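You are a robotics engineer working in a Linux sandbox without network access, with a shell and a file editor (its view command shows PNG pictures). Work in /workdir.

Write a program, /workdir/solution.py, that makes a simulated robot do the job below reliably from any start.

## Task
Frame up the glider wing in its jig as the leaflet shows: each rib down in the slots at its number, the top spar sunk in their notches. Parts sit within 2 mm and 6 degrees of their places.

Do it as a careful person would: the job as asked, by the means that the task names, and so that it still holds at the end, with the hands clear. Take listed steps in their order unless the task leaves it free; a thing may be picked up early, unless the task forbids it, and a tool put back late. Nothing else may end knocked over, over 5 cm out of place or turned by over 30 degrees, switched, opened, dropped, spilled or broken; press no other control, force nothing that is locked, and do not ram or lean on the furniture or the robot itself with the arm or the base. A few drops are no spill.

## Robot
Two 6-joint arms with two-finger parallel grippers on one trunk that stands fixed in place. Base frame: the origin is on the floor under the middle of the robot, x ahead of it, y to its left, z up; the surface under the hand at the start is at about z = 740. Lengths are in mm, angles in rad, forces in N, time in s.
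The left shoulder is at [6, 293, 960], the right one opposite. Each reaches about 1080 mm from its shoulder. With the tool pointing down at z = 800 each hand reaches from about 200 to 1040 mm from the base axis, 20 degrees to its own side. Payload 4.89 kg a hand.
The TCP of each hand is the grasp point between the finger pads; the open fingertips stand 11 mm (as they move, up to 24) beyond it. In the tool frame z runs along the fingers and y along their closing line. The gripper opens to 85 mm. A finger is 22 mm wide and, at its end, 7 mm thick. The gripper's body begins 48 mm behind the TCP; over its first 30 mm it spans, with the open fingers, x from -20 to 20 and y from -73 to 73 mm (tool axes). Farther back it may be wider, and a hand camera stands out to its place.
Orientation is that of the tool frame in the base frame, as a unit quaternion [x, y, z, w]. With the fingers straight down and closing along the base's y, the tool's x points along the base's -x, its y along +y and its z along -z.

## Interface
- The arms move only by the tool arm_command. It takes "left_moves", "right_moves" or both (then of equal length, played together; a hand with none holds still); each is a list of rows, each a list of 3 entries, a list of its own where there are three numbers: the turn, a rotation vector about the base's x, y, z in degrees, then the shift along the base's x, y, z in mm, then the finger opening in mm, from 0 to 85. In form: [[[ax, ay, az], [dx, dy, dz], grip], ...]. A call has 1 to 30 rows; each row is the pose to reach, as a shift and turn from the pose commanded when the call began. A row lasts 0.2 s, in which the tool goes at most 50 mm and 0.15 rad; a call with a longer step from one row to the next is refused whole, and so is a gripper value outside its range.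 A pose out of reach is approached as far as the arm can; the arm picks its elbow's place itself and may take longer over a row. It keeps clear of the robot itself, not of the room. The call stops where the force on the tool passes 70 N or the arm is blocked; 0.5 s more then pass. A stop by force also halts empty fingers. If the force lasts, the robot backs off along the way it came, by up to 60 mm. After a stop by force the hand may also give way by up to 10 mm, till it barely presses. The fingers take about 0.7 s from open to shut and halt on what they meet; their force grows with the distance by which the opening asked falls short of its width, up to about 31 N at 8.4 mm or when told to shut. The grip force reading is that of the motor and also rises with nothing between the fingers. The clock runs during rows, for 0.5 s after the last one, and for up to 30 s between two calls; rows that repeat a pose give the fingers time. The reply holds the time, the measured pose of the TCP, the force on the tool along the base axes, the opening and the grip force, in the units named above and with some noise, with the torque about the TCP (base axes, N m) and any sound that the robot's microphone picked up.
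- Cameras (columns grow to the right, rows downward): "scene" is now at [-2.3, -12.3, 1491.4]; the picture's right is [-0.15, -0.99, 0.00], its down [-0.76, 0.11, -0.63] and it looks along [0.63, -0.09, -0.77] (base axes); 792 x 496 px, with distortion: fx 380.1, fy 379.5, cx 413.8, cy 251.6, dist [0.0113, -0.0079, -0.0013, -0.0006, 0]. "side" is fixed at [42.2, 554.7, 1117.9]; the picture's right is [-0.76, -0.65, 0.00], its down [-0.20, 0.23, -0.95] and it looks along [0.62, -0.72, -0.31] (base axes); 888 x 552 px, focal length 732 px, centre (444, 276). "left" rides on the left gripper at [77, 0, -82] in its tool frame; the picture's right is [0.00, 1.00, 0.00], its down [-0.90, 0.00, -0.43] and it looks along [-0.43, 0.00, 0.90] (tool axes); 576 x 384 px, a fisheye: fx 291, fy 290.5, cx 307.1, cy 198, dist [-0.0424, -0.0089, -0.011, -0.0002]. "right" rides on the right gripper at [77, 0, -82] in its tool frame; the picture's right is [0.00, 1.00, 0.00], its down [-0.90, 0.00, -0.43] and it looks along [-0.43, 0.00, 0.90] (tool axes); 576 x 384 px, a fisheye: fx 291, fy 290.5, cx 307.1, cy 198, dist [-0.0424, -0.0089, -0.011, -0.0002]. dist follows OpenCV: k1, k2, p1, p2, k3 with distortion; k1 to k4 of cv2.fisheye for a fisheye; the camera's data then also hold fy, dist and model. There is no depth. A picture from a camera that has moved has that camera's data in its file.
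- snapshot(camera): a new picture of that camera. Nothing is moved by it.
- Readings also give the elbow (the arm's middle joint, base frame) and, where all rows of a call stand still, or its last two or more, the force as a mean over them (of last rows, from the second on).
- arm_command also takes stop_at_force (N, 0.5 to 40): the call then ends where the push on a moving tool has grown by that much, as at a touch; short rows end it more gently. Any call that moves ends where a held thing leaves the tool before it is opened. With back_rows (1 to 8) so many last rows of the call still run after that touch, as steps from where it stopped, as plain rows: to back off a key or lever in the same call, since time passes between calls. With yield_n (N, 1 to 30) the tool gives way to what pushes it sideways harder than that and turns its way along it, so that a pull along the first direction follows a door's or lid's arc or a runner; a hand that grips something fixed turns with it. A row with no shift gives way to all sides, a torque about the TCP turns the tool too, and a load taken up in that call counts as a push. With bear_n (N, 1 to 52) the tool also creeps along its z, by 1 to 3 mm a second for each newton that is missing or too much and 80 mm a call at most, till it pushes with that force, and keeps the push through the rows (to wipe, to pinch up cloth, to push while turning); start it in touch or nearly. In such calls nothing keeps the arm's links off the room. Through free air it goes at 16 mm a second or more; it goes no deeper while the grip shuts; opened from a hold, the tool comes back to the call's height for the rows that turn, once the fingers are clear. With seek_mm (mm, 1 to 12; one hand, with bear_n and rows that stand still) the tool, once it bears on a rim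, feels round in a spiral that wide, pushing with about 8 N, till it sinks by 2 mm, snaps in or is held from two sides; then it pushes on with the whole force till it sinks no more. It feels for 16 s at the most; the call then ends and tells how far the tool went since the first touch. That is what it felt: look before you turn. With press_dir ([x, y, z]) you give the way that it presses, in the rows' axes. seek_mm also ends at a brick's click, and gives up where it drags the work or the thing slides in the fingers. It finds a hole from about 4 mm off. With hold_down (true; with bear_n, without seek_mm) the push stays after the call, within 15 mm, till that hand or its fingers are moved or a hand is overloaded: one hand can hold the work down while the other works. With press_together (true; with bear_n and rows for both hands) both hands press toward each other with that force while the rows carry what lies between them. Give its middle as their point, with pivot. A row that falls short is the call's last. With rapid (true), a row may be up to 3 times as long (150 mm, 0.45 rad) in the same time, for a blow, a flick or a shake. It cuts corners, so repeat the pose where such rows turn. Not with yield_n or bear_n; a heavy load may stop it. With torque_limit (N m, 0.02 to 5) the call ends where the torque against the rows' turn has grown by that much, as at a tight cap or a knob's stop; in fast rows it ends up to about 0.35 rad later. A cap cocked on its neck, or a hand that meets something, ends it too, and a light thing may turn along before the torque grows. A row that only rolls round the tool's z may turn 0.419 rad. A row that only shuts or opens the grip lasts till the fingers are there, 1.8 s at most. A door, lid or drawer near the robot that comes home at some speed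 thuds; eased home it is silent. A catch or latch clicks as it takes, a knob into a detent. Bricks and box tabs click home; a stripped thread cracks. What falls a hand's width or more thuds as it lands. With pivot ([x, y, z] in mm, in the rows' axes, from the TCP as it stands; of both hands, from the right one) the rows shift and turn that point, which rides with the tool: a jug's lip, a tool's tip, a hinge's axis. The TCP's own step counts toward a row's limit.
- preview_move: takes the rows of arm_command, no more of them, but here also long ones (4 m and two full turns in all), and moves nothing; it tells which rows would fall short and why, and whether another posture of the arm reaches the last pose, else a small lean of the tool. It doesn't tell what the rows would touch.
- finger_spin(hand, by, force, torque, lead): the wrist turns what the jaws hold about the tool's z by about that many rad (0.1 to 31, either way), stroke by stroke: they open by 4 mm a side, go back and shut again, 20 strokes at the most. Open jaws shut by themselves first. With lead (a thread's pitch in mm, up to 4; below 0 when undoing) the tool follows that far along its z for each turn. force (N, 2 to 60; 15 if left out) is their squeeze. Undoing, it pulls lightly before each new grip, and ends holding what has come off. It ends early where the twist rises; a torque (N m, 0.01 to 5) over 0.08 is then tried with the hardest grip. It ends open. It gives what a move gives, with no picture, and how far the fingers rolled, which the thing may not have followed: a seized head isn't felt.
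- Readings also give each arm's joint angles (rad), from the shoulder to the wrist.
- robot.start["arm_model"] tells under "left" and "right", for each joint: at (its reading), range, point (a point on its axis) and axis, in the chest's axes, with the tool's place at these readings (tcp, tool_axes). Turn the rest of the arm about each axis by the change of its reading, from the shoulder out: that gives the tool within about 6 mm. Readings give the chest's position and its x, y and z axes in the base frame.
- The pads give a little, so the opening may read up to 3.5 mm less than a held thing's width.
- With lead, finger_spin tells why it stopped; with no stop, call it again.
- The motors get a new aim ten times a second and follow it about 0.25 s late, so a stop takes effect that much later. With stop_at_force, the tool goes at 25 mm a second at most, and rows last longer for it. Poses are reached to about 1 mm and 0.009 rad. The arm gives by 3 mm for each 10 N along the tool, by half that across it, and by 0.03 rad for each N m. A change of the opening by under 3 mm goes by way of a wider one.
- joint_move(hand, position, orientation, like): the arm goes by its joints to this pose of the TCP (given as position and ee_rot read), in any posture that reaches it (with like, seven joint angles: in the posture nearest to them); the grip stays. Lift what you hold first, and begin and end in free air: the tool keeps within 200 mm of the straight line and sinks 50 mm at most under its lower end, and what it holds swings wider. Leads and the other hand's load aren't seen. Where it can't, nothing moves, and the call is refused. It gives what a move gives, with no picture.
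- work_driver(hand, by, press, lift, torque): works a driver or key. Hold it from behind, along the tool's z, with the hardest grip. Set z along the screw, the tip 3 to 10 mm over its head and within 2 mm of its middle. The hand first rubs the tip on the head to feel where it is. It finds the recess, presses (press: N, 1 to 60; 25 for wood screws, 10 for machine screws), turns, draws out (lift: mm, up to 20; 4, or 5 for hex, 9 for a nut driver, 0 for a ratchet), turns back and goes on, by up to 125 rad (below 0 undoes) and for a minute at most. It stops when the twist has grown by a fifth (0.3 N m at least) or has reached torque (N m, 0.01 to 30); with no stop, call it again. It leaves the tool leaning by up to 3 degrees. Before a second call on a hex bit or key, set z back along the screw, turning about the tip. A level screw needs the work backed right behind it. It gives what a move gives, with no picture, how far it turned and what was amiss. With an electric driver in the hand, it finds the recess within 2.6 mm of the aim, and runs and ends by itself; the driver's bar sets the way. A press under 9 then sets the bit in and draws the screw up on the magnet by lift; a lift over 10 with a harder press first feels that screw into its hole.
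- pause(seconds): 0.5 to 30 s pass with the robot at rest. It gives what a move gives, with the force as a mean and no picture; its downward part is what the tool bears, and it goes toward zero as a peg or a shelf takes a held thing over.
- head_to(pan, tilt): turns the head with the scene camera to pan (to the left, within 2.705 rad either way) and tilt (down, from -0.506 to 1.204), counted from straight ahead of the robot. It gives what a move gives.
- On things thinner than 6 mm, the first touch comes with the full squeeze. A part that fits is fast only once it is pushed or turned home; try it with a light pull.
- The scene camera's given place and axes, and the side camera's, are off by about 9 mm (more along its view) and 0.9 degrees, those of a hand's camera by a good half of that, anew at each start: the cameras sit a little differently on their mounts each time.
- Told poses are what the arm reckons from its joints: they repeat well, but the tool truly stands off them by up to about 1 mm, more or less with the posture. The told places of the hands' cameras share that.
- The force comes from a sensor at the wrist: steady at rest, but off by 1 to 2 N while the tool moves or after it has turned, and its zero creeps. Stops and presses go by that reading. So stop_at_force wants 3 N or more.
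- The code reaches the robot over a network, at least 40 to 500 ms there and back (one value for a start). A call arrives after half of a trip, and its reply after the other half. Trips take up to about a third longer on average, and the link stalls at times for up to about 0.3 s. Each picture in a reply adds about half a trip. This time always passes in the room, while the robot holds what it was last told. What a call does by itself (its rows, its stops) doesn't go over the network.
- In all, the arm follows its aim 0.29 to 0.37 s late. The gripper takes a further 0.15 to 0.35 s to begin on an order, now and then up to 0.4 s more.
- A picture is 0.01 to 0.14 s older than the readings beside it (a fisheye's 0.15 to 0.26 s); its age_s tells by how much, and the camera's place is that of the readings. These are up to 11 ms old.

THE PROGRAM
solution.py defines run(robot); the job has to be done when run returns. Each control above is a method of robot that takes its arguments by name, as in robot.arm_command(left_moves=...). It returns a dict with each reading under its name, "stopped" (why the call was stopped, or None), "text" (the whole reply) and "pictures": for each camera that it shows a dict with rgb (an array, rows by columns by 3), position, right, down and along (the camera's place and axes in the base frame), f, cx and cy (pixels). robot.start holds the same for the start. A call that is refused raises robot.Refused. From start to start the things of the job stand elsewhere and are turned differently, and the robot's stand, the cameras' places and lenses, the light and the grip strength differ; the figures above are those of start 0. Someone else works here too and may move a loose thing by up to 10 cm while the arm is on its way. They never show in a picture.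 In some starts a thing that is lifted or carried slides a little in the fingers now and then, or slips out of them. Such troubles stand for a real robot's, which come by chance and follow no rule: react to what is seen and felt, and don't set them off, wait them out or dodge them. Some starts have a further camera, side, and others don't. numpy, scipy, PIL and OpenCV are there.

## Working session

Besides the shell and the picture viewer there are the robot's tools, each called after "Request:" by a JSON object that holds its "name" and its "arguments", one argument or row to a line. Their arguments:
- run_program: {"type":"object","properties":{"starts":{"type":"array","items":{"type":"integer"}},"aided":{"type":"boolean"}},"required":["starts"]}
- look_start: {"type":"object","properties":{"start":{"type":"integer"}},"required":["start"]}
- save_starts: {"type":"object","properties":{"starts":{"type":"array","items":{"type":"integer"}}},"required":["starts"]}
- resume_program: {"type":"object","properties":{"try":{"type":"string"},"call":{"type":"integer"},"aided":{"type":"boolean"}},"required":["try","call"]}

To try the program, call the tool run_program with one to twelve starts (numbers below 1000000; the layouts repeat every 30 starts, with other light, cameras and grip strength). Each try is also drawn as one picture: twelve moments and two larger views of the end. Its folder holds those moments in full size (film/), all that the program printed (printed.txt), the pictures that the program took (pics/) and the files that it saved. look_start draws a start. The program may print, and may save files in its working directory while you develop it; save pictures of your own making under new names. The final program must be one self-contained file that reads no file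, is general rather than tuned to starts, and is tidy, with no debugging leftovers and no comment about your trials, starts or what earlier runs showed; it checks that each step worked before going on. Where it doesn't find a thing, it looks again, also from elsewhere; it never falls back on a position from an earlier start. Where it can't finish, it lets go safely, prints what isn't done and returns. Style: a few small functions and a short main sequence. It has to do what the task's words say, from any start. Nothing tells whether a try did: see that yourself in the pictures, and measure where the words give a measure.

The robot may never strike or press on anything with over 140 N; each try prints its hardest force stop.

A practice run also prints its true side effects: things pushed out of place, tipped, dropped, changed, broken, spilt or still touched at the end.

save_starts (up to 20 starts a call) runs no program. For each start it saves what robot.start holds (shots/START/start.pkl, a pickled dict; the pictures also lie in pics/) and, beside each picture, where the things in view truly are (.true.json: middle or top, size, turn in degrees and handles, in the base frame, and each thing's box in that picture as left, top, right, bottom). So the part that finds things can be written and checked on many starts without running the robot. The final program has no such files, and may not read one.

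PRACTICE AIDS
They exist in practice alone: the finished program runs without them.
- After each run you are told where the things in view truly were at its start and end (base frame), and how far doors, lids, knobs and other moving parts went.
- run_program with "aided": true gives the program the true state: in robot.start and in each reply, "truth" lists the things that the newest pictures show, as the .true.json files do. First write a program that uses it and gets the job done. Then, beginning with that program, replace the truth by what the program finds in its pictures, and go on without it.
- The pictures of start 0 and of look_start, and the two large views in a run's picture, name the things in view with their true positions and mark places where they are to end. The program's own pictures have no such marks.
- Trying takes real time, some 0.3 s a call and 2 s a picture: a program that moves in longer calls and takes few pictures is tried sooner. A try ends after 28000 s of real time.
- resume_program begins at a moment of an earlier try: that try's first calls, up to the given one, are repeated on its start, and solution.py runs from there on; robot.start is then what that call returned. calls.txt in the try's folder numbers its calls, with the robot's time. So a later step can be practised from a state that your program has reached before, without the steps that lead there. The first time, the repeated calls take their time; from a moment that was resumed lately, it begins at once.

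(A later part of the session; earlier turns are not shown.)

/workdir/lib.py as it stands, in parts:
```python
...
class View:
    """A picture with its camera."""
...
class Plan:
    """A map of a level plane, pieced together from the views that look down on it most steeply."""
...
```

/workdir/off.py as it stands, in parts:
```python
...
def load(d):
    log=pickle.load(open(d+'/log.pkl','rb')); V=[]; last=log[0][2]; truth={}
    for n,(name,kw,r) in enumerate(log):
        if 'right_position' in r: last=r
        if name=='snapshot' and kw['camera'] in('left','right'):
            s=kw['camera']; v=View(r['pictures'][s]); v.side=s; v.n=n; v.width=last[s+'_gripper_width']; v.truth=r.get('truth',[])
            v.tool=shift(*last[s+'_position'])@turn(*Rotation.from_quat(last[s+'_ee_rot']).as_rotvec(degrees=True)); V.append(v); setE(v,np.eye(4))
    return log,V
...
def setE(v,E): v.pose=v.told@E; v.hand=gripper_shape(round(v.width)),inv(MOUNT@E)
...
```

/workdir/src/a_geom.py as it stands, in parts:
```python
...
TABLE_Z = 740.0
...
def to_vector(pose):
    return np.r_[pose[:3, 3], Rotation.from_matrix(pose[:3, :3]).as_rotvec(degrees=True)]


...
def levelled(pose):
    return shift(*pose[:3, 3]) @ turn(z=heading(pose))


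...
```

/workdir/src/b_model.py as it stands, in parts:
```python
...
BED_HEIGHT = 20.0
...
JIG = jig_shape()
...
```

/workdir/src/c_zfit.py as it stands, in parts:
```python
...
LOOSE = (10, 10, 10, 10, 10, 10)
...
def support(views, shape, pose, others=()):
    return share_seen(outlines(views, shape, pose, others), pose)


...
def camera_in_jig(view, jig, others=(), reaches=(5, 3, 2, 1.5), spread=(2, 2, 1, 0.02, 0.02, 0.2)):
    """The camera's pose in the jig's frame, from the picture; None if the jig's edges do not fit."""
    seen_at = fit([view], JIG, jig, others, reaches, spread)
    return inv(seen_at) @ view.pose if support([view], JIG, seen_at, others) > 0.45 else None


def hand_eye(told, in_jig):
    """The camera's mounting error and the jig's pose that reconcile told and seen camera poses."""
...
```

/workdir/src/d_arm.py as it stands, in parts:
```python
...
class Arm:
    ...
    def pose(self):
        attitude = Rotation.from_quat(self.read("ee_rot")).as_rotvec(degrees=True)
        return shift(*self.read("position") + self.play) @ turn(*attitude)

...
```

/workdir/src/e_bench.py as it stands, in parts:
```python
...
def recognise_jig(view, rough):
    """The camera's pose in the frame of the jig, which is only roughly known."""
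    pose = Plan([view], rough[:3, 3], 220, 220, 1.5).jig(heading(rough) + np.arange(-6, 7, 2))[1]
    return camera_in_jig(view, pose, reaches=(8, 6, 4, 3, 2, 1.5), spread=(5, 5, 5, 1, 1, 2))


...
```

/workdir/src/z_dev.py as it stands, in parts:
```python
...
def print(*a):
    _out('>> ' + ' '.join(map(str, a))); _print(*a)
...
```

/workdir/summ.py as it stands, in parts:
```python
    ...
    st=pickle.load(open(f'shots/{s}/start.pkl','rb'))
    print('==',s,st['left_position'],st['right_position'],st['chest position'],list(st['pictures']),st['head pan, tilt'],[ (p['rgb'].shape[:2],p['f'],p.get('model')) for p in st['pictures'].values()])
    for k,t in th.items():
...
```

```bash
cd /workdir && cat > q.py <<'E'
from off import *
log=pickle.load(open('runs/'+sys.argv[1].replace('_','_start')+'/log.pkl','rb'))
for n in range(int(sys.argv[2]),int(sys.argv[3])+1):
    name,kw,r=log[n]
    if name=='snapshot': print(n,name,kw); continue
    side='left' if 'left_moves' in kw else 'right'
    print(n,name,side,len(kw.get(side+'_moves',[])),'t',r.get('t'),'L',r['left_position'],'R',r['right_position'],'F',r['left_force'],r['right_force'],'w',r['right_gripper_width'],r['stopped'])
    if len(sys.argv)>4: print('    ',r['left_joint angles'],r['right_joint angles'],r['left_elbow'],r['right_elbow'])
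E
python3 q.py 012_8 123 158 1; sed -n 1,30p runs/012_start8/calls.txt | cut -c1-200; ls runs/012_start8/film runs/012_start8/pics | head -40
```

```text
123 arm_command right 5 t 288.9 L [537.8, -12.3, 903.9] R [669.3, -90.0, 813.9] F [-1.5, -0.4, -0.3] [0.2, -0.2, -0.7] w 27.3 None
     [0.525, 0.384, 0.0, 2.019, 2.925, 1.571, 0.0] [0.302, 0.677, 0.0, 1.538, 2.213, 1.571, 2.053] [194.0, 333.9, 1354.2] [312.2, -334.2, 1290.9]
124 snapshot {'camera': 'right'}
125 snapshot {'camera': 'left'}
126 arm_command right 30 t 297.4 L [537.7, -12.3, 903.9] R [593.7, -338.4, 870.4] F [-1.3, 0.0, -0.2] [-3.1, -2.7, -10.6] w 84.8 None
     [0.525, 0.384, 0.0, 2.019, 2.925, 1.571, 0.0] [-0.005, 0.29, 0.0, 2.243, 2.95, 1.778, -1.58] [194.0, 333.9, 1354.2] [181.1, -413.9, 1367.1]
127 arm_command right 3 t 299.1 L [537.9, -12.4, 903.8] R [593.7, -338.3, 853.2] F [-1.0, 0.0, 0.0] [-3.5, -2.8, -10.6] w 84.8 None
     [0.525, 0.384, 0.0, 2.019, 2.925, 1.571, 0.0] [-0.003, 0.333, 0.0, 2.253, 3.004, 1.78, -1.576] [194.0, 333.9, 1354.2] [199.0, -412.9, 1362.1]
128 snapshot {'camera': 'right'}
129 arm_command right 12 t 303.0 L [537.9, -12.4, 903.8] R [689.8, -338.7, 852.7] F [-1.7, -0.5, -0.3] [-2.8, -5.7, -10.3] w 84.8 None
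     [0.525, 0.386, 0.0, 2.019, 2.925, 1.571, 0.0] [-0.002, 0.721, 0.0, 1.299, 1.602, 1.784, -1.573] [194.0, 333.9, 1354.2] [341.1, -413.9, 1279.0]
130 snapshot {'camera': 'right'}
131 arm_command right 10 t 307.6 L [538.0, -12.3, 903.8] R [642.2, -352.2, 821.9] F [-1.7, -0.4, 0.3] [-2.5, -3.0, -10.6] w 14.7 None
     [0.525, 0.384, 0.0, 2.019, 2.925, 1.571, 0.0] [-0.117, 0.468, 0.0, 1.88, 2.346, 1.567, -1.684] [194.0, 333.9, 1354.2] [250.9, -434.9, 1339.1]
132 snapshot {'camera': 'right'}
133 arm_command right 3 t 309.8 L [537.9, -12.4, 903.8] R [641.2, -352.1, 799.2] F [-1.5, -0.7, -0.2] [-2.6, -2.6, -10.4] w 14.7 None
     [0.525, 0.386, 0.0, 2.019, 2.925, 1.571, 0.0] [-0.115, 0.504, 0.0, 1.902, 2.412, 1.567, -1.684] [194.0, 333.9, 1354.2] [264.9, -436.9, 1332.1]
134 arm_command right 6 t 312.0 L [537.9, -12.4, 903.8] R [642.2, -352.1, 776.6] F [-1.4, -0.3, -0.1] [-0.2, -0.1, -0.5] w 14.7 None
     [0.525, 0.386, 0.0, 2.019, 2.925, 1.571, 0.0] [-0.117, 0.552, 0.0, 1.904, 2.454, 1.567, -1.689] [194.0, 333.9, 1354.2] [282.1, -438.9, 1321.9]
135 arm_command right 3 t 314.2 L [537.9, -12.4, 903.8] R [642.2, -352.1, 776.6] F [-1.3, -0.2, -0.2] [-0.4, -0.1, -0.2] w 2.7 None
     [0.525, 0.386, 0.0, 2.019, 2.925, 1.571, 0.0] [-0.117, 0.552, 0.0, 1.904, 2.452, 1.567, -1.689] [194.0, 333.9, 1354.2] [282.1, -438.9, 1321.9]
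136 arm_command right 5 t 316.2 L [537.9, -12.4, 903.8] R [642.4, -352.1, 811.8] F [-1.6, -0.4, -0.2] [-0.4, -0.3, -0.6] w 2.7 None
     [0.525, 0.386, 0.0, 2.019, 2.925, 1.571, 0.0] [-0.117, 0.487, 0.0, 1.887, 2.372, 1.567, -1.689] [194.0, 333.9, 1354.2] [258.0, -436.0, 1336.1]
137 arm_command right 19 t 320.6 L [534.4, -11.2, 895.8] R [624.2, 35.3, 858.2] F [-10.5, 3.5, -17.5] [10.2, -2.9, 22.0] w 2.7 None
     [0.522, 0.394, 0.0, 2.042, 2.969, 1.557, 0.017] [0.48, 0.702, 0.0, 1.347, 2.002, 1.532, 0.469] [197.9, 331.9, 1352.1] [299.9, -287.0, 1285.1]
138 arm_command left 13 t 322.7 L [547.3, 41.6, 905.4] R [625.6, 36.6, 850.7] F [-2.6, 2.0, -0.1] [1.5, -1.5, 4.9] w 2.7 stopped in row 7 (right hand): the force on the tool passed its limit at 70 N (the readings are from after the stop); the commanded pose is now the measured one
     [0.384, 0.319, 0.0, 2.1, 2.909, 1.428, -0.304] [0.487, 0.712, 0.0, 1.351, 2.021, 1.552, 0.499] [181.1, 364.1, 1363.9] [302.1, -284.0, 1282.0]
139 arm_command right 3 t 324.3 L [546.7, 40.4, 905.7] R [625.2, 36.1, 851.1] F [-1.4, 0.4, -0.3] [1.2, 1.0, 4.6] w 2.7 None
     [0.386, 0.319, 0.0, 2.1, 2.911, 1.428, -0.302] [0.487, 0.712, 0.0, 1.349, 2.019, 1.552, 0.499] [181.1, 362.9, 1363.9] [302.1, -284.0, 1282.0]
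140 arm_command left 15 t 328.3 L [359.1, 420.6, 1020.8] R [625.1, 35.7, 851.1] F [-1.1, -0.5, -0.2] [1.0, 1.5, 5.0] w 2.7 None
     [-0.909, -0.86, 0.0, 2.442, 1.648, 1.136, -1.419] [0.487, 0.712, 0.0, 1.349, 2.018, 1.552, 0.499] [-132.0, 161.2, 1237.1] [302.1, -284.0, 1282.0]
141 arm_command right 19 t 333.2 L [359.0, 420.7, 1020.8] R [494.4, -36.1, 803.4] F [-1.2, -0.4, -0.2] [2.1, 2.9, 9.8] w 2.7 None
     [-0.911, -0.86, 0.0, 2.442, 1.648, 1.136, -1.419] [0.492, 0.49, 0.0, 1.911, 2.4, 1.576, 2.059] [-132.0, 161.2, 1237.1] [233.2, -318.9, 1335.1]
142 arm_command right 9 t 335.9 L [359.0, 420.7, 1020.8] R [493.8, -36.9, 772.8] F [-1.3, -0.2, -0.2] [-0.2, -0.2, 1.0] w 2.7 stopped in row 9 (right hand): the force on the tool changed by as much as was asked; the commanded pose now lies on the row's line, as far along as the tool got
     [-0.911, -0.86, 0.0, 2.442, 1.648, 1.136, -1.419] [0.49, 0.546, 0.0, 1.932, 2.48, 1.571, 2.056] [-132.0, 161.2, 1237.1] [252.0, -309.8, 1322.8]
143 arm_command right 3 t 337.7 L [359.0, 420.7, 1020.8] R [493.8, -36.9, 772.9] F [-1.1, -0.3, -0.3] [0.3, -0.1, 0.2] w 10.7 None
     [-0.911, -0.86, 0.0, 2.442, 1.648, 1.136, -1.419] [0.489, 0.546, 0.0, 1.932, 2.48, 1.571, 2.056] [-132.0, 161.2, 1237.1] [251.2, -309.9, 1323.0]
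144 arm_command right 5 t 339.7 L [359.0, 420.6, 1020.8] R [493.8, -37.0, 807.9] F [-1.4, -0.2, -0.3] [-0.1, 0.0, -0.2] w 10.7 None
     [-0.909, -0.86, 0.0, 2.442, 1.648, 1.136, -1.419] [0.489, 0.478, 0.0, 1.915, 2.396, 1.569, 2.056] [-132.0, 161.2, 1237.1] [229.1, -322.0, 1337.2]
145 arm_command right 30 t 346.7 L [359.0, 420.6, 1020.8] R [445.6, -23.5, 870.0] F [-1.3, -0.1, -0.3] [-3.1, -3.0, -9.7] w 85.3 None
     [-0.911, -0.86, 0.0, 2.442, 1.648, 1.136, -1.419] [0.742, 0.361, 0.0, 2.035, 2.569, 2.005, -0.824] [-132.0, 161.2, 1237.1] [165.9, -313.0, 1358.0]
146 arm_command right 2 t 348.1 L [359.0, 420.6, 1020.8] R [445.1, -23.4, 848.6] F [-1.2, 0.0, -0.2] [-3.5, -2.4, -9.1] w 85.3 None
     [-0.909, -0.86, 0.0, 2.442, 1.648, 1.136, -1.419] [0.742, 0.405, 0.0, 2.049, 2.625, 2.005, -0.822] [-132.0, 161.2, 1237.1] [179.1, -302.0, 1350.9]
147 snapshot {'camera': 'right'}
148 arm_command right 12 t 352.1 L [359.1, 420.7, 1020.8] R [541.7, -24.1, 848.2] F [-1.2, -0.5, -0.2] [-2.9, -4.9, -9.8] w 85.3 None
     [-0.909, -0.86, 0.0, 2.442, 1.648, 1.136, -1.419] [0.473, 0.71, 0.0, 1.318, 1.562, 1.578, -1.148] [-132.0, 161.2, 1237.1] [302.8, -287.2, 1282.0]
149 snapshot {'camera': 'right'}
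150 arm_command right 30 t 361.0 L [359.0, 420.6, 1020.8] R [493.8, -36.2, 870.6] F [-1.4, -0.1, 0.2] [-0.3, 0.0, 0.0] w 14.7 None
     [-0.909, -0.86, 0.0, 2.442, 1.648, 1.136, -1.419] [0.487, 0.375, 0.0, 1.862, 2.234, 1.564, 2.058] [-132.0, 161.2, 1237.1] [193.9, -341.0, 1354.9]
151 arm_command right 3 t 362.6 L [359.0, 420.7, 1020.8] R [494.1, -36.6, 817.7] F [-1.5, -0.4, 0.0] [-0.2, 0.1, 0.1] w 14.7 None
     [-0.911, -0.86, 0.0, 2.442, 1.648, 1.136, -1.419] [0.487, 0.463, 0.0, 1.904, 2.363, 1.564, 2.056] [-132.0, 161.2, 1237.1] [224.0, -324.8, 1339.9]
152 snapshot {'camera': 'right'}
153 arm_command right 3 t 364.8 L [359.0, 420.6, 1020.8] R [493.4, -36.9, 795.3] F [-1.6, -0.2, 0.1] [-0.1, 0.3, 0.6] w 14.7 None
     [-0.911, -0.86, 0.0, 2.442, 1.648, 1.136, -1.419] [0.489, 0.501, 0.0, 1.923, 2.429, 1.569, 2.059] [-132.0, 161.2, 1237.1] [237.0, -317.8, 1333.1]
154 arm_command right 6 t 367.0 L [359.0, 420.6, 1020.8] R [493.0, -37.0, 772.2] F [-1.6, -0.6, 0.0] [-0.2, -0.1, 0.2] w 14.7 None
     [-0.911, -0.86, 0.0, 2.442, 1.648, 1.136, -1.419] [0.489, 0.546, 0.0, 1.934, 2.484, 1.569, 2.059] [-132.0, 161.2, 1237.1] [252.1, -310.0, 1323.0]
155 arm_command right 3 t 369.2 L [359.0, 420.7, 1020.8] R [493.0, -37.0, 772.2] F [-1.3, -0.2, 0.0] [-0.2, -0.4, 0.3] w 2.7 None
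     [-0.911, -0.86, 0.0, 2.442, 1.648, 1.136, -1.419] [0.489, 0.546, 0.0, 1.934, 2.484, 1.569, 2.059] [-132.0, 161.2, 1237.1] [252.1, -310.0, 1323.0]
156 arm_command right 5 t 371.5 L [359.0, 420.6, 1020.8] R [493.4, -36.9, 807.4] F [-1.4, -0.3, 0.1] [0.0, -0.2, -0.3] w 0.0 stopped in row 5 (right hand): the held thing left the tool; the commanded pose is now the measured one
     [-0.911, -0.86, 0.0, 2.442, 1.648, 1.136, -1.419] [0.489, 0.478, 0.0, 1.918, 2.4, 1.569, 2.059] [-132.0, 161.2, 1237.1] [230.1, -322.0, 1336.8]
157 arm_command right 12 t 374.9 L [359.0, 420.7, 1020.8] R [593.3, 184.8, 953.7] F [-1.2, -0.3, -0.1] [-0.2, -1.5, -0.2] w 85.3 None
     [-0.911, -0.86, 0.0, 2.442, 1.648, 1.136, -1.419] [0.572, 0.658, 0.0, 1.299, 2.208, 1.211, 2.187] [-132.0, 161.2, 1237.1] [275.2, -273.0, 1296.1]
158 snapshot {'camera': 'right'}
1 3.9 s arm_command
2 4.3 s snapshot
3 9.2 s arm_command
4 9.5 s snapshot
5 14.4 s arm_command
6 14.8 s snapshot
7 20.2 s arm_command
8 20.5 s snapshot
9 24.6 s arm_command
10 24.9 s snapshot
11 30.4 s arm_command
12 30.7 s snapshot
13 34.9 s arm_command
14 35.2 s snapshot
15 38.0 s arm_command
16 38.3 s snapshot
17 41.1 s arm_command
18 41.4 s snapshot
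19 44.2 s arm_command
20 44.5 s snapshot
21 47.3 s arm_command
22 47.7 s snapshot
23 50.5 s arm_command
24 50.8 s snapshot
25 88.0 s arm_command
26 89.6 s arm_command
27 89.9 s snapshot
28 93.5 s arm_command
29 93.8 s snapshot
30 100.5 s arm_command
runs/012_start8/film:
00_0s.png
01_20s.png
02_50s.png
03_100s.png
04_132s.png
05_169s.png
06_211s.png
07_262s.png
08_333s.png
09_406s.png
10_528s.png
11_644s.png

runs/012_start8/pics:
000_left.json
000_left.png
000_right.json
000_right.png
000_scene.json
000_scene.png
000_side.json
000_side.png
002_scene.json
002_scene.png
004_right.json
004_right.png
007_right.json
007_right.png
011_right.json
011_right.png
013_right.json
013_right.png
016_right.json
016_right.png
018_right.json
018_right.png
021_right.json
021_right.png
023_right.json
```

View /workdir/runs/012_start8/film.png

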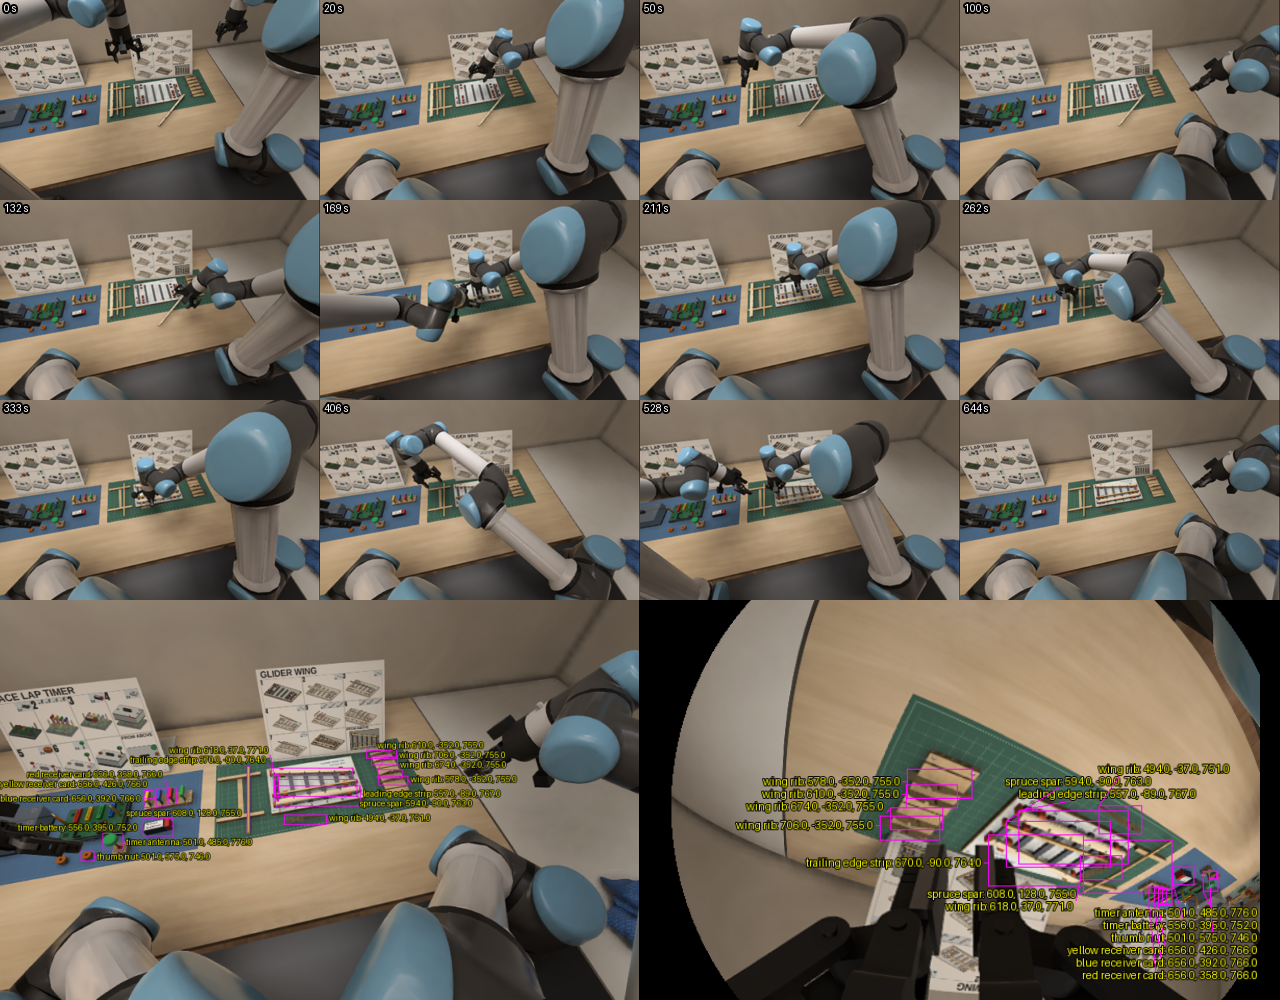

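```bash
cd /workdir && cut -c1-200 runs/012_start22/notes.txt | grep -v "stops so far: [0-9]*, the hardest at [0-9]* N$" | head -40; echo; cut -c1-200 runs/012_start27/notes.txt | grep -v "stops so far: [0-9]*, the hardest at [0-9]* N$" | sed -n 13,75p
```

```text
12 jig [593.2 -90.2 760.8 -0.0 0.1 0.2] [4.1 2.9 -1.9 -0.2 0.4 -0.3]
24 fixtures 0.50 [31.6 -261.7 -9.3 -0.0] [32.5 245.0 -8.0 0.0] [214.2 69.7 -20.0 -5.2]
24 bottom spar 0.72 @[625.4 142.7 755.6] h0 r0 err[-0.6 -0.3 0.6] y0 t0
24 top spar 0.62 @[541.2 116.8 755.9] h-1 r0 err[-0.8 -0.2 0.9] y-1 t0
24 trailing edge 0.73 @[625.0 205.7 756.6] h0 r1 err[-1.0 -0.3 0.6] y10 t0
24 leading edge 0.68 @[737.4 -23.6 748.7] h-85 r-0 err[-0.6 0.4 1.7] y-85 t0
29 rib 1 0.77 @[641.2 -352.1 755.4] h90 r-0 err[-0.8 -0.1 0.4] y0 t0
29 rib 2 0.73 @[545.0 -352.4 755.7] h90 r-0 err[-1.0 -0.4 0.7] y0 t0
29 rib 3 0.65 @[705.4 -352.0 755.6] h90 r-0 err[-0.6 0.0 0.6] y0 t0
29 rib 4 0.77 @[577.0 -352.3 755.6] h90 r-0 err[-1.0 -0.3 0.6] y0 t0
29 rib 5 0.72 @[673.4 -352.1 755.6] h90 r0 err[-0.6 -0.1 0.6] y0 t0
29 rib 6 0.71 @[609.1 -352.2 755.6] h90 r-0 err[-0.9 -0.2 0.6] y0 t0
36 left [-5.8 3.5 -9.6 -0.2 -0.3 0.3] [-168.3 61.4 102.5 0.3 1.0 0.7] [-5.9 3.5 -9.8 -0.1 -0.4 0.2]
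  [40] right hand out of reach, approached as far as the arm can: row 9 (row 9: joint 3 at its end (1 is at the shoulder); short by 12.0 mm and 0.105 rad)
41 confirm leading edge 0.77 0.77 @[737.4 -24.0 748.0] h-85 r-0 err[-0.6 -0.0 1.0] y-85 t0
44 pick right 0.84 grip [50.0 0.0 24.9 0.0 -0.0 0.0] 13.10 17 @[738.0 -23.9 748.0] h-84 r-0 err[-0.0 0.1 1.0] y-85 t0
  [46] stopped in row 6 (right hand): touch
>> leading edge: the fingers did not get hold of it
  [51] right hand out of reach, approached as far as the arm can: row 9 (row 9: joint 3 at its end (1 is at the shoulder); short by 12.0 mm and 0.105 rad)
52 confirm leading edge 0.79 0.79 @[737.1 -24.0 748.6] h-84 r-0 err[-0.9 -0.0 1.6] y-85 t0
55 pick right 0.73 grip [60.0 0.0 24.9 0.0 -0.0 0.0] 13.10 20 @[738.0 -23.9 748.6] h-84 r-0 err[-0.0 0.1 1.6] y-85 t0
  [57] stopped in row 6 (right hand): touch
>> leading edge: the fingers did not get hold of it
  [62] right hand out of reach, approached as far as the arm can: row 9 (row 9: joint 3 at its end (1 is at the shoulder); short by 11.0 mm and 0.105 rad)
63 confirm leading edge 0.79 0.79 @[737.5 -23.8 748.0] h-84 r-0 err[-0.5 0.2 1.0] y-85 t0
66 pick right 0.80 grip [50.0 0.0 24.9 0.0 -0.0 0.0] 13.10 17 @[738.0 -23.7 748.0] h-84 r-0 err[0.0 0.3 1.0] y-85 t0
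  [68] stopped in row 6 (right hand): touch
>> leading edge: the fingers did not get hold of it
  [73] right hand out of reach, approached as far as the arm can: row 9 (row 9: joint 3 at its end (1 is at the shoulder); short by 12.0 mm and 0.105 rad)
74 confirm leading edge 0.77 0.77 @[736.9 -23.9 748.7] h-84 r-0 err[-1.1 0.1 1.7] y-85 t0
77 pick right 0.77 grip [60.0 0.0 24.9 0.0 -0.0 0.0] 13.10 20 @[738.0 -23.8 748.7] h-84 r-0 err[-0.0 0.2 1.7] y-85 t0
  [79] stopped in row 6 (right hand): touch
>> leading edge: the fingers did not get hold of it
  [84] right hand out of reach, approached as far as the arm can: row 9 (row 9: joint 3 at its end (1 is at the shoulder); short by 11.0 mm and 0.105 rad)
85 confirm leading edge 0.80 0.80 @[737.7 -24.2 748.0] h-84 r-0 err[-0.3 -0.2 1.0] y-85 t0
88 pick right 0.73 grip [60.0 0.0 24.9 0.0 -0.0 0.0] 13.10 20 @[738.0 -24.1 748.0] h-84 r-0 err[-0.0 -0.1 1.0] y-85 t0
  [90] stopped in row 6 (right hand): touch
>> leading edge: the fingers did not get hold of it
>> Not done: the leading edge could not be fitted.
>> cpu 54 calls 93 pics 32

36 left [3.6 2.0 -5.6 0.1 -0.7 -0.1] [2.3 -0.3 -6.5 0.2 -0.7 -0.1] [2.6 -1.1 -6.8 0.1 -0.8 -0.1]
41 confirm leading edge 0.49 0.49 @[532.2 73.1 748.2] h-178 r-91 err[0.2 2.1 2.2] y-178 t90
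44 pick left 0.58 grip [20.0 -20.3 7.3 -0.0 127.3 -127.3] 14.60 27 @[532.2 70.8 748.1] h-178 r-91 err[0.2 -0.2 2.1] y-178 t90
47 width 11.60 [-0.3 -0.4 0.4 -0.4 0.1 0.1]
49 present -90.00 [0.2 0.3 0.0 -0.0 -0.1 0.1] [0.3 0.3 0.0 1.6 1.4 0.9 -0.7]
52 pick right 0.26 grip [-10.0 0.0 24.9 0.0 -0.0 0.0] 13.10 39 @[450.8 -19.2 1000.8] h130 r-45 err[2.8 3.8 0.8] y130 t56
55 width 12.80 [-0.3 0.2 -1.2 -0.1 -0.2 0.2]
55 taken [0.5 -0.0 0.0 2.3 3.1 1.4 -1.8] [-0.8 -1.1 -0.2]
59 target [0.0 0.0 0.0 0.0 0.0 0.0]
64 watch 0.57 home [1.1 -0.3 36.2 0.2 -0.6 0.0] slid [0.4 0.2 7.8 -0.0 -0.4 0.1]
67 watch 0.65 home [-0.5 -0.4 10.3 -0.3 0.5 0.0] slid [-0.0 -0.1 0.8 0.0 0.4 0.0]
70 watch 0.64 home [-0.3 0.6 9.3 0.2 0.4 -0.5] slid [-0.0 -0.0 -0.1 0.0 -0.0 -0.0]
73 watch 0.64 home [0.4 -0.2 9.3 -0.4 -0.2 0.1] slid [-0.1 0.0 0.0 0.0 -0.0 0.0]
  [74] stopped in row 5 (right hand): touch
74 force [0.1 0.3 0.7]
76 watch 0.61 home [0.4 0.0 6.6 0.2 -0.1 0.1] slid [0.0 -0.1 0.0 -0.0 0.1 0.0]
79 watch 0.65 home [0.4 -0.2 9.3 0.1 -0.3 0.1] slid [-0.0 0.1 -0.1 0.0 -0.1 -0.0]
  [80] stopped in row 5 (right hand): touch
80 force [-0.2 0.4 1.0]
82 watch 0.61 home [0.5 -0.1 6.5 0.2 -0.2 0.1] slid [0.1 -0.0 -0.0 0.0 -0.0 -0.0]
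85 watch 0.61 home [0.2 -0.3 9.7 0.2 0.3 0.1] slid [-0.2 0.0 0.5 0.0 0.0 0.0]
  [86] stopped in row 5 (right hand): touch
86 force [0.2 -0.4 0.8]
88 watch 0.64 home [-0.1 -0.3 6.6 -0.1 -0.1 0.1] slid [0.2 0.0 -0.4 0.0 0.0 -0.0]
91 watch 0.63 home [0.0 -0.3 9.3 -0.1 -0.1 0.1] slid [-0.0 0.0 -0.0 0.0 -0.0 -0.0]
  [92] stopped in row 5 (right hand): touch
92 force [-0.6 0.4 1.5]
94 watch 0.61 home [-0.0 0.2 6.6 -0.1 0.1 0.1] slid [-0.0 -0.1 0.0 -0.0 0.1 0.0]
97 watch 0.62 home [-0.1 -0.0 9.7 -0.1 -0.1 0.0] slid [-0.1 0.0 0.1 0.0 -0.1 -0.0]
  [98] stopped in row 5 (right hand): touch
98 force [0.0 -0.5 1.0]
100 watch 0.62 home [-0.0 0.1 6.6 0.0 0.1 0.1] slid [0.1 -0.1 -0.0 0.0 0.1 0.0]
104 seated 0.61 [-0.0 -0.3 0.7 -0.0 -0.0 0.0] [0.0 0.3 0.8] @[556.9 -87.4 771.4] h-90 r-0 err[0.9 2.6 4.4] y-90 t0
  [106] right hand out of reach, approached as far as the arm can: row 16 (row 16: joint 3 at its end (1 is at the shoulder); short by 14.0 mm and 0.07 rad)
109 confirm bottom spar 0.69 0.69 @[626.3 173.9 757.9] h-0 r0 err[0.3 2.9 2.9] y0 t0
111 pick right 0.61 grip [0.0 0.0 21.9 0.0 -0.0 0.0] 6.00 18 @[626.3 173.9 757.9] h-0 r0 err[0.3 2.9 2.9] y0 t0
114 width 6.00 [-0.1 0.1 -0.2 -0.1 -0.1 0.3]
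115 target [0.0 0.0 0.0 0.0 0.0 0.0]
119 watch 0.62 home [-0.2 0.1 28.3 0.2 -0.1 -0.2] slid [0.0 0.2 2.1 0.0 -0.1 -0.0]
122 watch 0.70 home [-0.7 -0.5 7.3 0.2 -0.1 -0.1] slid [-0.1 -0.0 0.0 0.0 -0.0 -0.0]
125 watch 0.71 home [-0.7 0.3 7.3 -0.3 -0.0 0.3] slid [-1.1 0.0 -0.1 0.0 -0.0 -0.0]
128 watch 0.73 home [-0.5 0.4 8.3 0.2 -0.1 -0.2] slid [0.2 0.0 0.0 0.0 0.0 -0.0]
131 watch 0.68 home [1.6 -0.6 7.1 -0.3 0.5 -0.2] slid [1.2 -0.0 -0.0 0.0 0.0 0.0]
134 watch 0.74 home [-0.5 -0.2 7.0 0.2 -0.0 0.4] slid [-0.2 0.0 0.1 0.0 0.0 0.0]
135 force [-0.9 -0.1 3.0]
137 watch 0.51 home [0.6 0.0 0.5 0.2 -0.1 -0.1] slid [0.3 0.0 -0.1 0.0 -0.1 -0.0]
141 seated 0.49 [0.1 0.0 0.5 0.0 -0.1 -0.1] [0.1 0.3 0.8] @[594.6 -87.6 766.9] h-90 r0 err[-0.4 2.4 3.9] y-90 t0
  [143] right hand out of reach, approached as far as the arm can: row 15 (row 15: joint 3 at its end (1 is at the shoulder); short by 13.0 mm and 0.052 rad)
146 confirm trailing edge 0.61 0.71 @[629.0 209.8 760.6] h180 r165 err[3.0 3.8 4.6] y10 t0
149 pick left 0.23 grip [-30.0 -0.0 -13.8 -0.0 180.0 0.0] 19.78 32 @[629.0 209.6 760.6] h179 r165 err[3.0 3.6 4.6] y10 t0
>> trailing edge: it has been moved
  [151] right hand out of reach, approached as far as the arm can: row 18 (row 18: joint 3 at its end (1 is at the shoulder); short by 39.0 mm and 0.052 rad)
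154 confirm trailing edge 0.71 0.71 @[629.0 209.8 760.2] h180 r165 err[3.0 3.8 4.2] y10 t0
157 pick left 0.23 grip [-30.0 -0.0 -13.8 -0.0 180.0 0.0] 19.78 32 @[629.0 209.4 760.1] h178 r165 err[3.0 3.4 4.1] y10 t0
>> trailing edge: it has been moved
  [159] right hand out of reach, approached as far as the arm can: row 18 (row 18: joint 3 at its end (1 is at the shoulder); short by 38.0 mm and 0.052 rad)
162 confirm trailing edge 0.69 0.78 @[626.4 209.1 759.4] h-0 r1 err[0.4 3.1 3.4] y10 t0
164 pick right 0.75 grip [0.0 -0.0 20.2 0.0 -0.0 0.0] 19.78 32 @[626.4 209.0 759.4] h-0 r1 err[0.4 3.0 3.4] y10 t0
167 width 19.60 [0.5 -0.1 -0.4 0.4 0.0 -0.3]
168 target [-0.0 0.0 0.0 0.0 0.0 0.0]
172 watch 0.77 home [-1.5 -0.0 28.5 -0.1 -0.0 0.3] slid [-0.9 0.2 1.9 -0.0 -0.2 0.1]
175 watch 0.68 home [-0.4 -0.7 7.4 -0.1 0.1 -0.1] slid [0.4 0.0 0.1 -0.0 0.1 -0.0]
178 watch 0.73 home [0.5 0.5 7.3 -0.1 0.1 -0.1] slid [-0.0 0.0 -0.1 -0.0 0.0 -0.0]
```

```bash
cd /workdir && for d in runs/01[02]_*; do echo $d; grep -E "^[0-9]+ (jig|left) " $d/notes.txt 2>/dev/null || grep -E "jig|left " $d/printed.txt | head -2; done; sed -n 1,12p runs/012_start27/notes.txt; grep -E "seated|>>" runs/012_start27/notes.txt runs/012_start21/notes.txt | cut -c1-170; python3 q.py 012_27 1 12 1 | cut -c1-200
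```

```text
runs/010_start0
12 jig [593.6 -90.2 762.0 0.1 0.1 -0.1] [-0.5 -2.8 -10.9 -0.1 -0.1 -0.5]
runs/010_start4
12 jig [593.8 -88.9 761.3 0.0 0.0 0.0] [-4.1 -1.3 1.3 0.3 -0.4 0.6]
runs/010_start7
12 jig [594.6 -90.2 761.4 -0.0 0.0 -0.0] [-0.6 1.1 4.0 -0.1 0.2 -0.2]
runs/010_start8
12 jig [594.7 -89.9 761.3 0.1 0.1 -0.0] [7.7 2.4 12.1 0.4 -0.2 -0.5]
runs/012_start21
12 jig [692.3 -139.8 761.2 0.1 0.1 0.0] [-0.5 -4.8 0.6 0.1 0.1 -0.0]
36 left [-4.9 6.2 -2.7 0.2 0.4 0.0] [-5.6 6.2 -1.5 0.0 0.3 -0.0] [-3.8 7.7 -2.0 0.0 0.2 -0.1]
runs/012_start22
12 jig [593.2 -90.2 760.8 -0.0 0.1 0.2] [4.1 2.9 -1.9 -0.2 0.4 -0.3]
36 left [-5.8 3.5 -9.6 -0.2 -0.3 0.3] [-168.3 61.4 102.5 0.3 1.0 0.7] [-5.9 3.5 -9.8 -0.1 -0.4 0.2]
runs/012_start27
12 jig [594.6 -87.5 763.4 0.2 -0.4 -0.1] [-3.9 2.5 3.8 0.0 -0.5 -0.2]
36 left [3.6 2.0 -5.6 0.1 -0.7 -0.1] [2.3 -0.3 -6.5 0.2 -0.7 -0.1] [2.6 -1.1 -6.8 0.1 -0.8 -0.1]
runs/012_start8
12 jig [594.7 -89.9 761.5 0.1 0.1 0.0] [7.7 2.5 11.9 0.4 -0.1 -0.5]
36 left [4.4 0.9 6.0 0.4 0.0 0.1] [4.7 0.4 5.6 0.4 -0.0 0.0] [5.0 -0.5 5.1 0.3 -0.2 -0.0]
12 jig [594.6 -87.5 763.4 0.2 -0.4 -0.1] [-3.9 2.5 3.8 0.0 -0.5 -0.2]
24 fixtures 0.50 [33.3 -263.4 -10.6 -0.0] [-58.2 245.0 -14.6 90.3] [214.1 -34.8 -20.0 -4.9]
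24 bottom spar 0.72 @[626.4 173.6 759.1] h-0 r0 err[0.4 2.6 4.1] y0 t0
24 top spar 0.68 @[627.0 145.5 759.0] h0 r0 err[1.0 2.5 4.0] y0 t0
24 trailing edge 0.77 @[626.6 208.8 760.0] h-0 r1 err[0.6 2.8 4.0] y10 t0
24 leading edge 0.67 @[533.3 72.8 749.4] h-178 r-91 err[1.3 1.8 3.4] y-178 t90
29 rib 1 0.64 @[643.4 -350.2 757.1] h90 r-0 err[1.4 1.8 2.1] y0 t0
29 rib 2 0.48 @[546.8 -350.3 757.0] h90 r-0 err[0.8 1.7 2.0] y0 t0
29 rib 3 0.76 @[707.5 -350.2 757.5] h90 r-0 err[1.5 1.8 2.5] y0 t0
29 rib 4 0.52 @[578.8 -350.4 756.9] h90 r-0 err[0.8 1.6 1.9] y0 t0
29 rib 5 0.71 @[675.5 -350.2 757.3] h90 r-0 err[1.5 1.8 2.3] y0 t0
29 rib 6 0.63 @[611.2 -350.2 756.9] h90 r-0 err[1.2 1.8 1.9] y0 t0
runs/012_start27/notes.txt:104 seated 0.61 [-0.0 -0.3 0.7 -0.0 -0.0 0.0] [0.0 0.3 0.8] @[556.9 -87.4 771.4] h-90 r-0 err[0.9 2.6 4.4] y-90 t0
runs/012_start27/notes.txt:141 seated 0.49 [0.1 0.0 0.5 0.0 -0.1 -0.1] [0.1 0.3 0.8] @[594.6 -87.6 766.9] h-90 r0 err[-0.4 2.4 3.9] y-90 t0
runs/012_start27/notes.txt:>> trailing edge: it has been moved
runs/012_start27/notes.txt:>> trailing edge: it has been moved
runs/012_start27/notes.txt:191 seated 0.74 [-0.4 -0.1 0.4 0.0 0.0 -0.2] [0.4 0.4 0.4] @[670.1 -87.3 767.4] h-100 r0 err[0.1 1.7 3.4] y-90 t0
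runs/012_start27/notes.txt:219 seated 0.62 [-0.8 0.3 0.8 0.2 0.1 0.2] [0.8 0.6 0.9] @[622.7 37.8 774.7] h0 r0 err[-0.3 1.8 3.7] y-90 t0
runs/012_start27/notes.txt:246 seated 0.54 [-0.8 0.5 0.4 0.0 -0.0 -0.1] [0.8 0.6 0.4] @[618.1 -12.1 774.2] h-0 r0 err[0.1 1.9 3.2] y-90 t0
runs/012_start27/notes.txt:270 seated 0.51 [-0.4 0.5 0.4 0.0 -0.1 0.1] [0.4 0.6 0.6] @[613.8 -62.1 774.3] h-0 r0 err[-0.2 1.9 3.3] y-90 t0
runs/012_start27/notes.txt:294 seated 0.48 [-0.4 0.0 -0.3 0.0 -0.0 0.2] [0.4 0.3 0.3] @[609.3 -112.4 773.6] h0 r0 err[0.3 1.6 2.6] y-89 t0
runs/012_start27/notes.txt:318 seated 0.55 [-0.5 0.4 -0.4 0.2 -0.8 0.4] [0.6 0.8 0.9] @[604.5 -162.1 773.6] h0 r0 err[-0.5 1.9 2.6] y-89 t0
runs/012_start27/notes.txt:354 seated 0.46 [-1.4 0.6 0.4 -0.1 1.4 0.4] [1.1 0.9 1.3] @[599.4 -211.9 774.1] h0 r-0 err[-0.6 2.1 3.1] y-90 t0
runs/012_start27/notes.txt:433 seated 0.70 [-0.1 0.4 0.7 0.0 -0.1 -0.1] [0.1 0.7 0.9] @[595.0 -87.4 782.1] h-90 r0 err[0.0 2.6 4.1] y-90 t0
runs/012_start27/notes.txt:>> cpu 92 calls 436 pics 216
runs/012_start21/notes.txt:119 seated 0.68 [-0.2 0.4 0.2 0.0 -0.1 0.0] [0.2 0.4 0.4] @[655.3 -139.6 768.8] h-90 r0 err[-1.7 -0.6 1.8] y-90 t0
runs/012_start21/notes.txt:147 seated 0.60 [0.1 -0.0 -0.0 0.0 0.0 -0.3] [0.1 0.7 0.0] @[692.3 -139.9 764.2] h-90 r0 err[-1.7 0.1 1.2] y-90 t0
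runs/012_start21/notes.txt:184 seated 0.73 [-0.2 -0.3 0.1 0.0 -0.0 -0.1] [0.2 0.6 0.2] @[767.5 -139.5 765.0] h-100 r0 err[-1.5 0.5 1.0] y-90 t0
runs/012_start21/notes.txt:215 seated 0.69 [0.5 0.2 0.6 -0.2 0.1 -0.2] [0.5 0.4 0.6] @[721.4 -14.7 772.3] h-0 r-0 err[-1.6 0.3 1.3] y-90 t0
runs/012_start21/notes.txt:239 seated 0.65 [0.1 0.4 0.4 -0.0 -0.1 -0.3] [0.1 0.6 0.6] @[716.5 -64.5 772.1] h-0 r-0 err[-1.5 -0.5 1.1] y-90 t0
runs/012_start21/notes.txt:269 seated 0.61 [-0.6 -0.1 0.5 0.0 -0.0 -0.0] [0.6 0.1 0.5] @[711.4 -114.9 772.3] h0 r0 err[-2.6 0.1 1.3] y-90 t0
runs/012_start21/notes.txt:293 seated 0.66 [-0.1 0.2 0.5 0.0 -0.2 -0.1] [0.1 0.2 0.7] @[707.4 -164.7 772.3] h-0 r0 err[-2.6 -0.7 1.3] y-90 t0
runs/012_start21/notes.txt:317 seated 0.55 [-0.3 0.9 0.8 0.1 -0.3 0.1] [0.3 1.0 1.1] @[702.7 -213.9 772.6] h0 r0 err[-2.3 0.1 1.6] y-90 t0
runs/012_start21/notes.txt:389 seated 0.55 [-0.2 0.2 0.6 0.0 -0.2 0.1] [0.2 0.2 0.7] @[698.3 -264.7 772.4] h0 r0 err[-2.7 -0.7 1.4] y-90 t0
runs/012_start21/notes.txt:414 seated 0.71 [0.1 0.3 -0.3 -0.1 -0.0 -0.3] [0.1 1.1 0.4] @[692.7 -139.9 778.9] h-90 r-0 err[-1.3 0.1 0.9] y-90 t0
runs/012_start21/notes.txt:>> cpu 124 calls 417 pics 200
1 arm_command left 14 t 3.6 L [360.4, 419.5, 1019.7] R [471.5, -368.7, 1073.9] F [0.4, 1.9, 0.7] [-0.2, 0.1, -0.1] w 85.2 None
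     [-0.895, -0.852, 0.0, 2.442, 1.662, 1.141, -1.405] [-0.206, -0.23, 0.0, 1.951, 1.728, 1.569, -0.204] [-135.2, 166.0, 1240.0] [-33.2, -393.0, 1373.9]
2 snapshot {'camera': 'scene'}
3 arm_command right 13 t 8.1 L [360.5, 419.6, 1019.8] R [619.5, -90.0, 950.1] F [0.8, 2.3, 0.5] [-0.3, -0.2, 0.6] w 85.2 None
     [-0.895, -0.852, 0.0, 2.442, 1.662, 1.141, -1.405] [0.326, 0.426, 0.0, 1.552, 1.977, 1.574, 0.328] [-135.2, 166.0, 1240.0] [224.2, -356.9, 1347.0]
4 snapshot {'camera': 'right'}
5 arm_command right 17 t 13.0 L [360.4, 419.7, 1019.8] R [592.0, -81.4, 885.1] F [0.5, 2.0, 0.9] [-1.7, -1.2, 2.8] w 85.2 None
     [-0.895, -0.852, 0.0, 2.442, 1.66, 1.141, -1.407] [0.353, 0.459, 0.0, 1.688, 2.143, 1.573, -1.216] [-134.0, 165.9, 1240.1] [235.0, -348.0, 1341.0]
6 snapshot {'camera': 'right'}
7 arm_command right 20 t 18.5 L [360.5, 419.7, 1019.8] R [588.9, -92.9, 884.4] F [0.7, 1.9, 1.1] [0.4, 1.1, -1.1] w 85.2 None
     [-0.895, -0.852, 0.0, 2.442, 1.66, 1.141, -1.405] [0.134, 0.396, 0.0, 1.922, 2.395, 1.052, 0.15] [-135.1, 166.2, 1240.1] [221.1, -391.1, 1352.0]
8 snapshot {'camera': 'right'}
9 arm_command right 13 t 22.5 L [360.5, 419.7, 1019.8] R [590.5, -85.4, 887.6] F [0.7, 2.0, 0.7] [-0.9, -0.3, 0.6] w 85.2 None
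     [-0.895, -0.852, 0.0, 2.442, 1.66, 1.141, -1.407] [0.517, 0.611, 0.0, 1.449, 1.782, 2.021, 0.581] [-134.0, 166.1, 1240.0] [268.0, -292.9, 1308.1]
10 snapshot {'camera': 'right'}
11 arm_command right 21 t 28.1 L [360.5, 419.7, 1019.8] R [591.0, -80.5, 881.7] F [0.6, 1.8, 0.7] [1.7, 1.4, -2.6] w 85.2 None
     [-0.895, -0.852, 0.0, 2.442, 1.66, 1.141, -1.407] [0.354, 0.461, 0.0, 1.696, 2.159, 1.569, 1.923] [-134.0, 166.1, 1240.0] [234.9, -348.0, 1341.0]
12 snapshot {'camera': 'right'}
```

```bash
cd /workdir && cat > t7.py <<'E'
from off import *
for d in sys.argv[1:]:
    log,V=load('runs/'+d.replace('_','_start'))
    sc=View(log[2][2]['pictures']['scene']); score,rough=Plan([sc], (650, 0, TABLE_Z + BED_HEIGHT), 450, 750, 3).jig()
    told,seen=[],[]
    for v in V[:5]:
        ij=recognise_jig(v,rough)
        if ij is None: print('none');continue
        told.append(v.told);seen.append(ij);rough=levelled(v.told@inv(ij))
    E,jig=hand_eye(told,seen)
    print(d,to_vector(jig),to_vector(E))
    for v,s in zip(V,seen): print('   ',to_vector(inv(jig@s)@v.told@E), round(support([v],JIG,v.pose@inv(s)),2))
    for it in range(2):
        seen=[]
        for v in V[:5]:
            setE(v,E); seen.append(camera_in_jig(v,jig,(),(3,2,1.5),LOOSE))
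        E,jig=hand_eye([v.told for v in V[:5]],seen)
        print('  ->',to_vector(jig),to_vector(E))
    for v,s in zip(V,seen): print('   ',to_vector(inv(jig@s)@v.told@E), round(support([v],JIG,v.pose@inv(s)),2))
E
OMP_NUM_THREADS=1 python3 t7.py 012_27 012_21 012_22 012_8
```

```text
012_27 [594.6  -87.51 763.37   0.21  -0.43  -0.1 ] [-3.92  2.47  3.86  0.01 -0.46 -0.17]
    [ 0.05  0.03  0.11 -0.07  0.02 -0.02] 0.9
    [ 0.09 -0.14  0.38 -0.02 -0.04  0.04] 0.88
    [-0.01  0.02 -0.35  0.06 -0.13 -0.06] 0.89
    [-0.13  0.19 -0.09  0.03  0.11  0.01] 0.89
    [ 0.   -0.1  -0.05 -0.    0.04  0.03] 0.88
  -> [594.6  -87.51 763.34   0.21  -0.43  -0.11] [-3.92  2.46  3.88  0.01 -0.46 -0.16]
  -> [594.6  -87.51 763.34   0.21  -0.43  -0.11] [-3.92  2.45  3.88  0.01 -0.46 -0.16]
    [ 0.03  0.01  0.1  -0.08  0.02 -0.02] 0.9
    [ 0.08 -0.14  0.38 -0.02 -0.04  0.05] 0.89
    [ 0.01  0.02 -0.34  0.06 -0.13 -0.06] 0.9
    [-0.11  0.2  -0.08  0.03  0.1   0.01] 0.9
    [ 0.01 -0.09 -0.05 -0.    0.04  0.03] 0.89
012_21 [ 692.34 -139.85  761.22    0.12    0.08    0.05] [-0.52 -4.8   0.6   0.05  0.09 -0.03]
    [-0.53  0.29 -0.18  0.04  0.12 -0.  ] 0.9
    [ 0.36 -0.06  0.16  0.   -0.1   0.01] 0.88
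    [ 0.05  0.05  0.09  0.01 -0.03 -0.02] 0.9
    [-0.    0.1  -0.25  0.   -0.03 -0.03] 0.9
    [ 0.09 -0.39  0.18 -0.06  0.04  0.04] 0.88
  -> [ 692.33 -139.85  761.19    0.12    0.08    0.05] [-0.53 -4.82  0.62  0.05  0.09 -0.04]
  -> [ 692.33 -139.85  761.19    0.12    0.08    0.05] [-0.53 -4.82  0.62  0.05  0.09 -0.04]
    [-0.49  0.31 -0.18  0.05  0.11 -0.  ] 0.9
    [ 0.37 -0.06  0.17  0.   -0.1   0.01] 0.88
    [ 0.03  0.06  0.09  0.01 -0.02 -0.01] 0.9
    [-0.02  0.09 -0.25  0.   -0.03 -0.03] 0.9
    [ 0.09 -0.4   0.18 -0.07  0.04  0.04] 0.89
012_22 [593.21 -90.15 760.79  -0.01   0.07   0.15] [ 4.11  2.88 -1.9  -0.24  0.44 -0.28]
    [-0.11  0.52 -0.08  0.11 -0.   -0.03] 0.89
    [ 0.38 -0.15 -0.04 -0.03 -0.09  0.01] 0.89
    [-0.11  0.15  0.32 -0.02 -0.03 -0.01] 0.89
    [-0.07 -0.17 -0.13  0.    0.06  0.  ] 0.88
    [-0.08 -0.3  -0.06 -0.06  0.06  0.03] 0.89
  -> [593.21 -90.15 760.82  -0.     0.07   0.14] [ 4.1   2.89 -1.93 -0.24  0.44 -0.26]
  -> [593.21 -90.15 760.82  -0.     0.07   0.14] [ 4.1   2.89 -1.93 -0.24  0.44 -0.26]
    [-0.1   0.55 -0.08  0.11 -0.   -0.02] 0.9
    [ 0.39 -0.18 -0.04 -0.03 -0.1   0.  ] 0.9
    [-0.11  0.14  0.32 -0.02 -0.03 -0.01] 0.9
    [-0.07 -0.16 -0.13  0.    0.06  0.  ] 0.89
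    [-0.1  -0.3  -0.06 -0.06  0.07  0.03] 0.88
012_8 [594.74 -89.91 761.45   0.07   0.07   0.03] [ 7.66  2.5  11.92  0.36 -0.13 -0.55]
    [-0.42  0.23 -0.02  0.03  0.07 -0.  ] 0.9
    [ 0.23  0.06 -0.04  0.02 -0.06  0.02] 0.9
    [ 0.02 -0.03  0.13  0.02 -0.01 -0.04] 0.9
    [ 0.01 -0.02 -0.29 -0.04  0.02 -0.01] 0.88
    [ 0.14 -0.25  0.2  -0.03 -0.01  0.02] 0.88
  -> [594.73 -89.91 761.43   0.08   0.06   0.03] [ 7.63  2.5  11.94  0.36 -0.12 -0.54]
  -> [594.73 -89.91 761.43   0.08   0.06   0.03] [ 7.63  2.5  11.93  0.36 -0.12 -0.54]
    [-0.41  0.27 -0.02  0.04  0.07 -0.  ] 0.9
    [ 0.28  0.02 -0.03  0.02 -0.07  0.01] 0.89
    [ 0.01 -0.01  0.14  0.02 -0.01 -0.03] 0.91
    [-0.01  0.01 -0.3  -0.03  0.02 -0.01] 0.89
    [ 0.11 -0.3   0.19 -0.05 -0.01  0.03] 0.88
```

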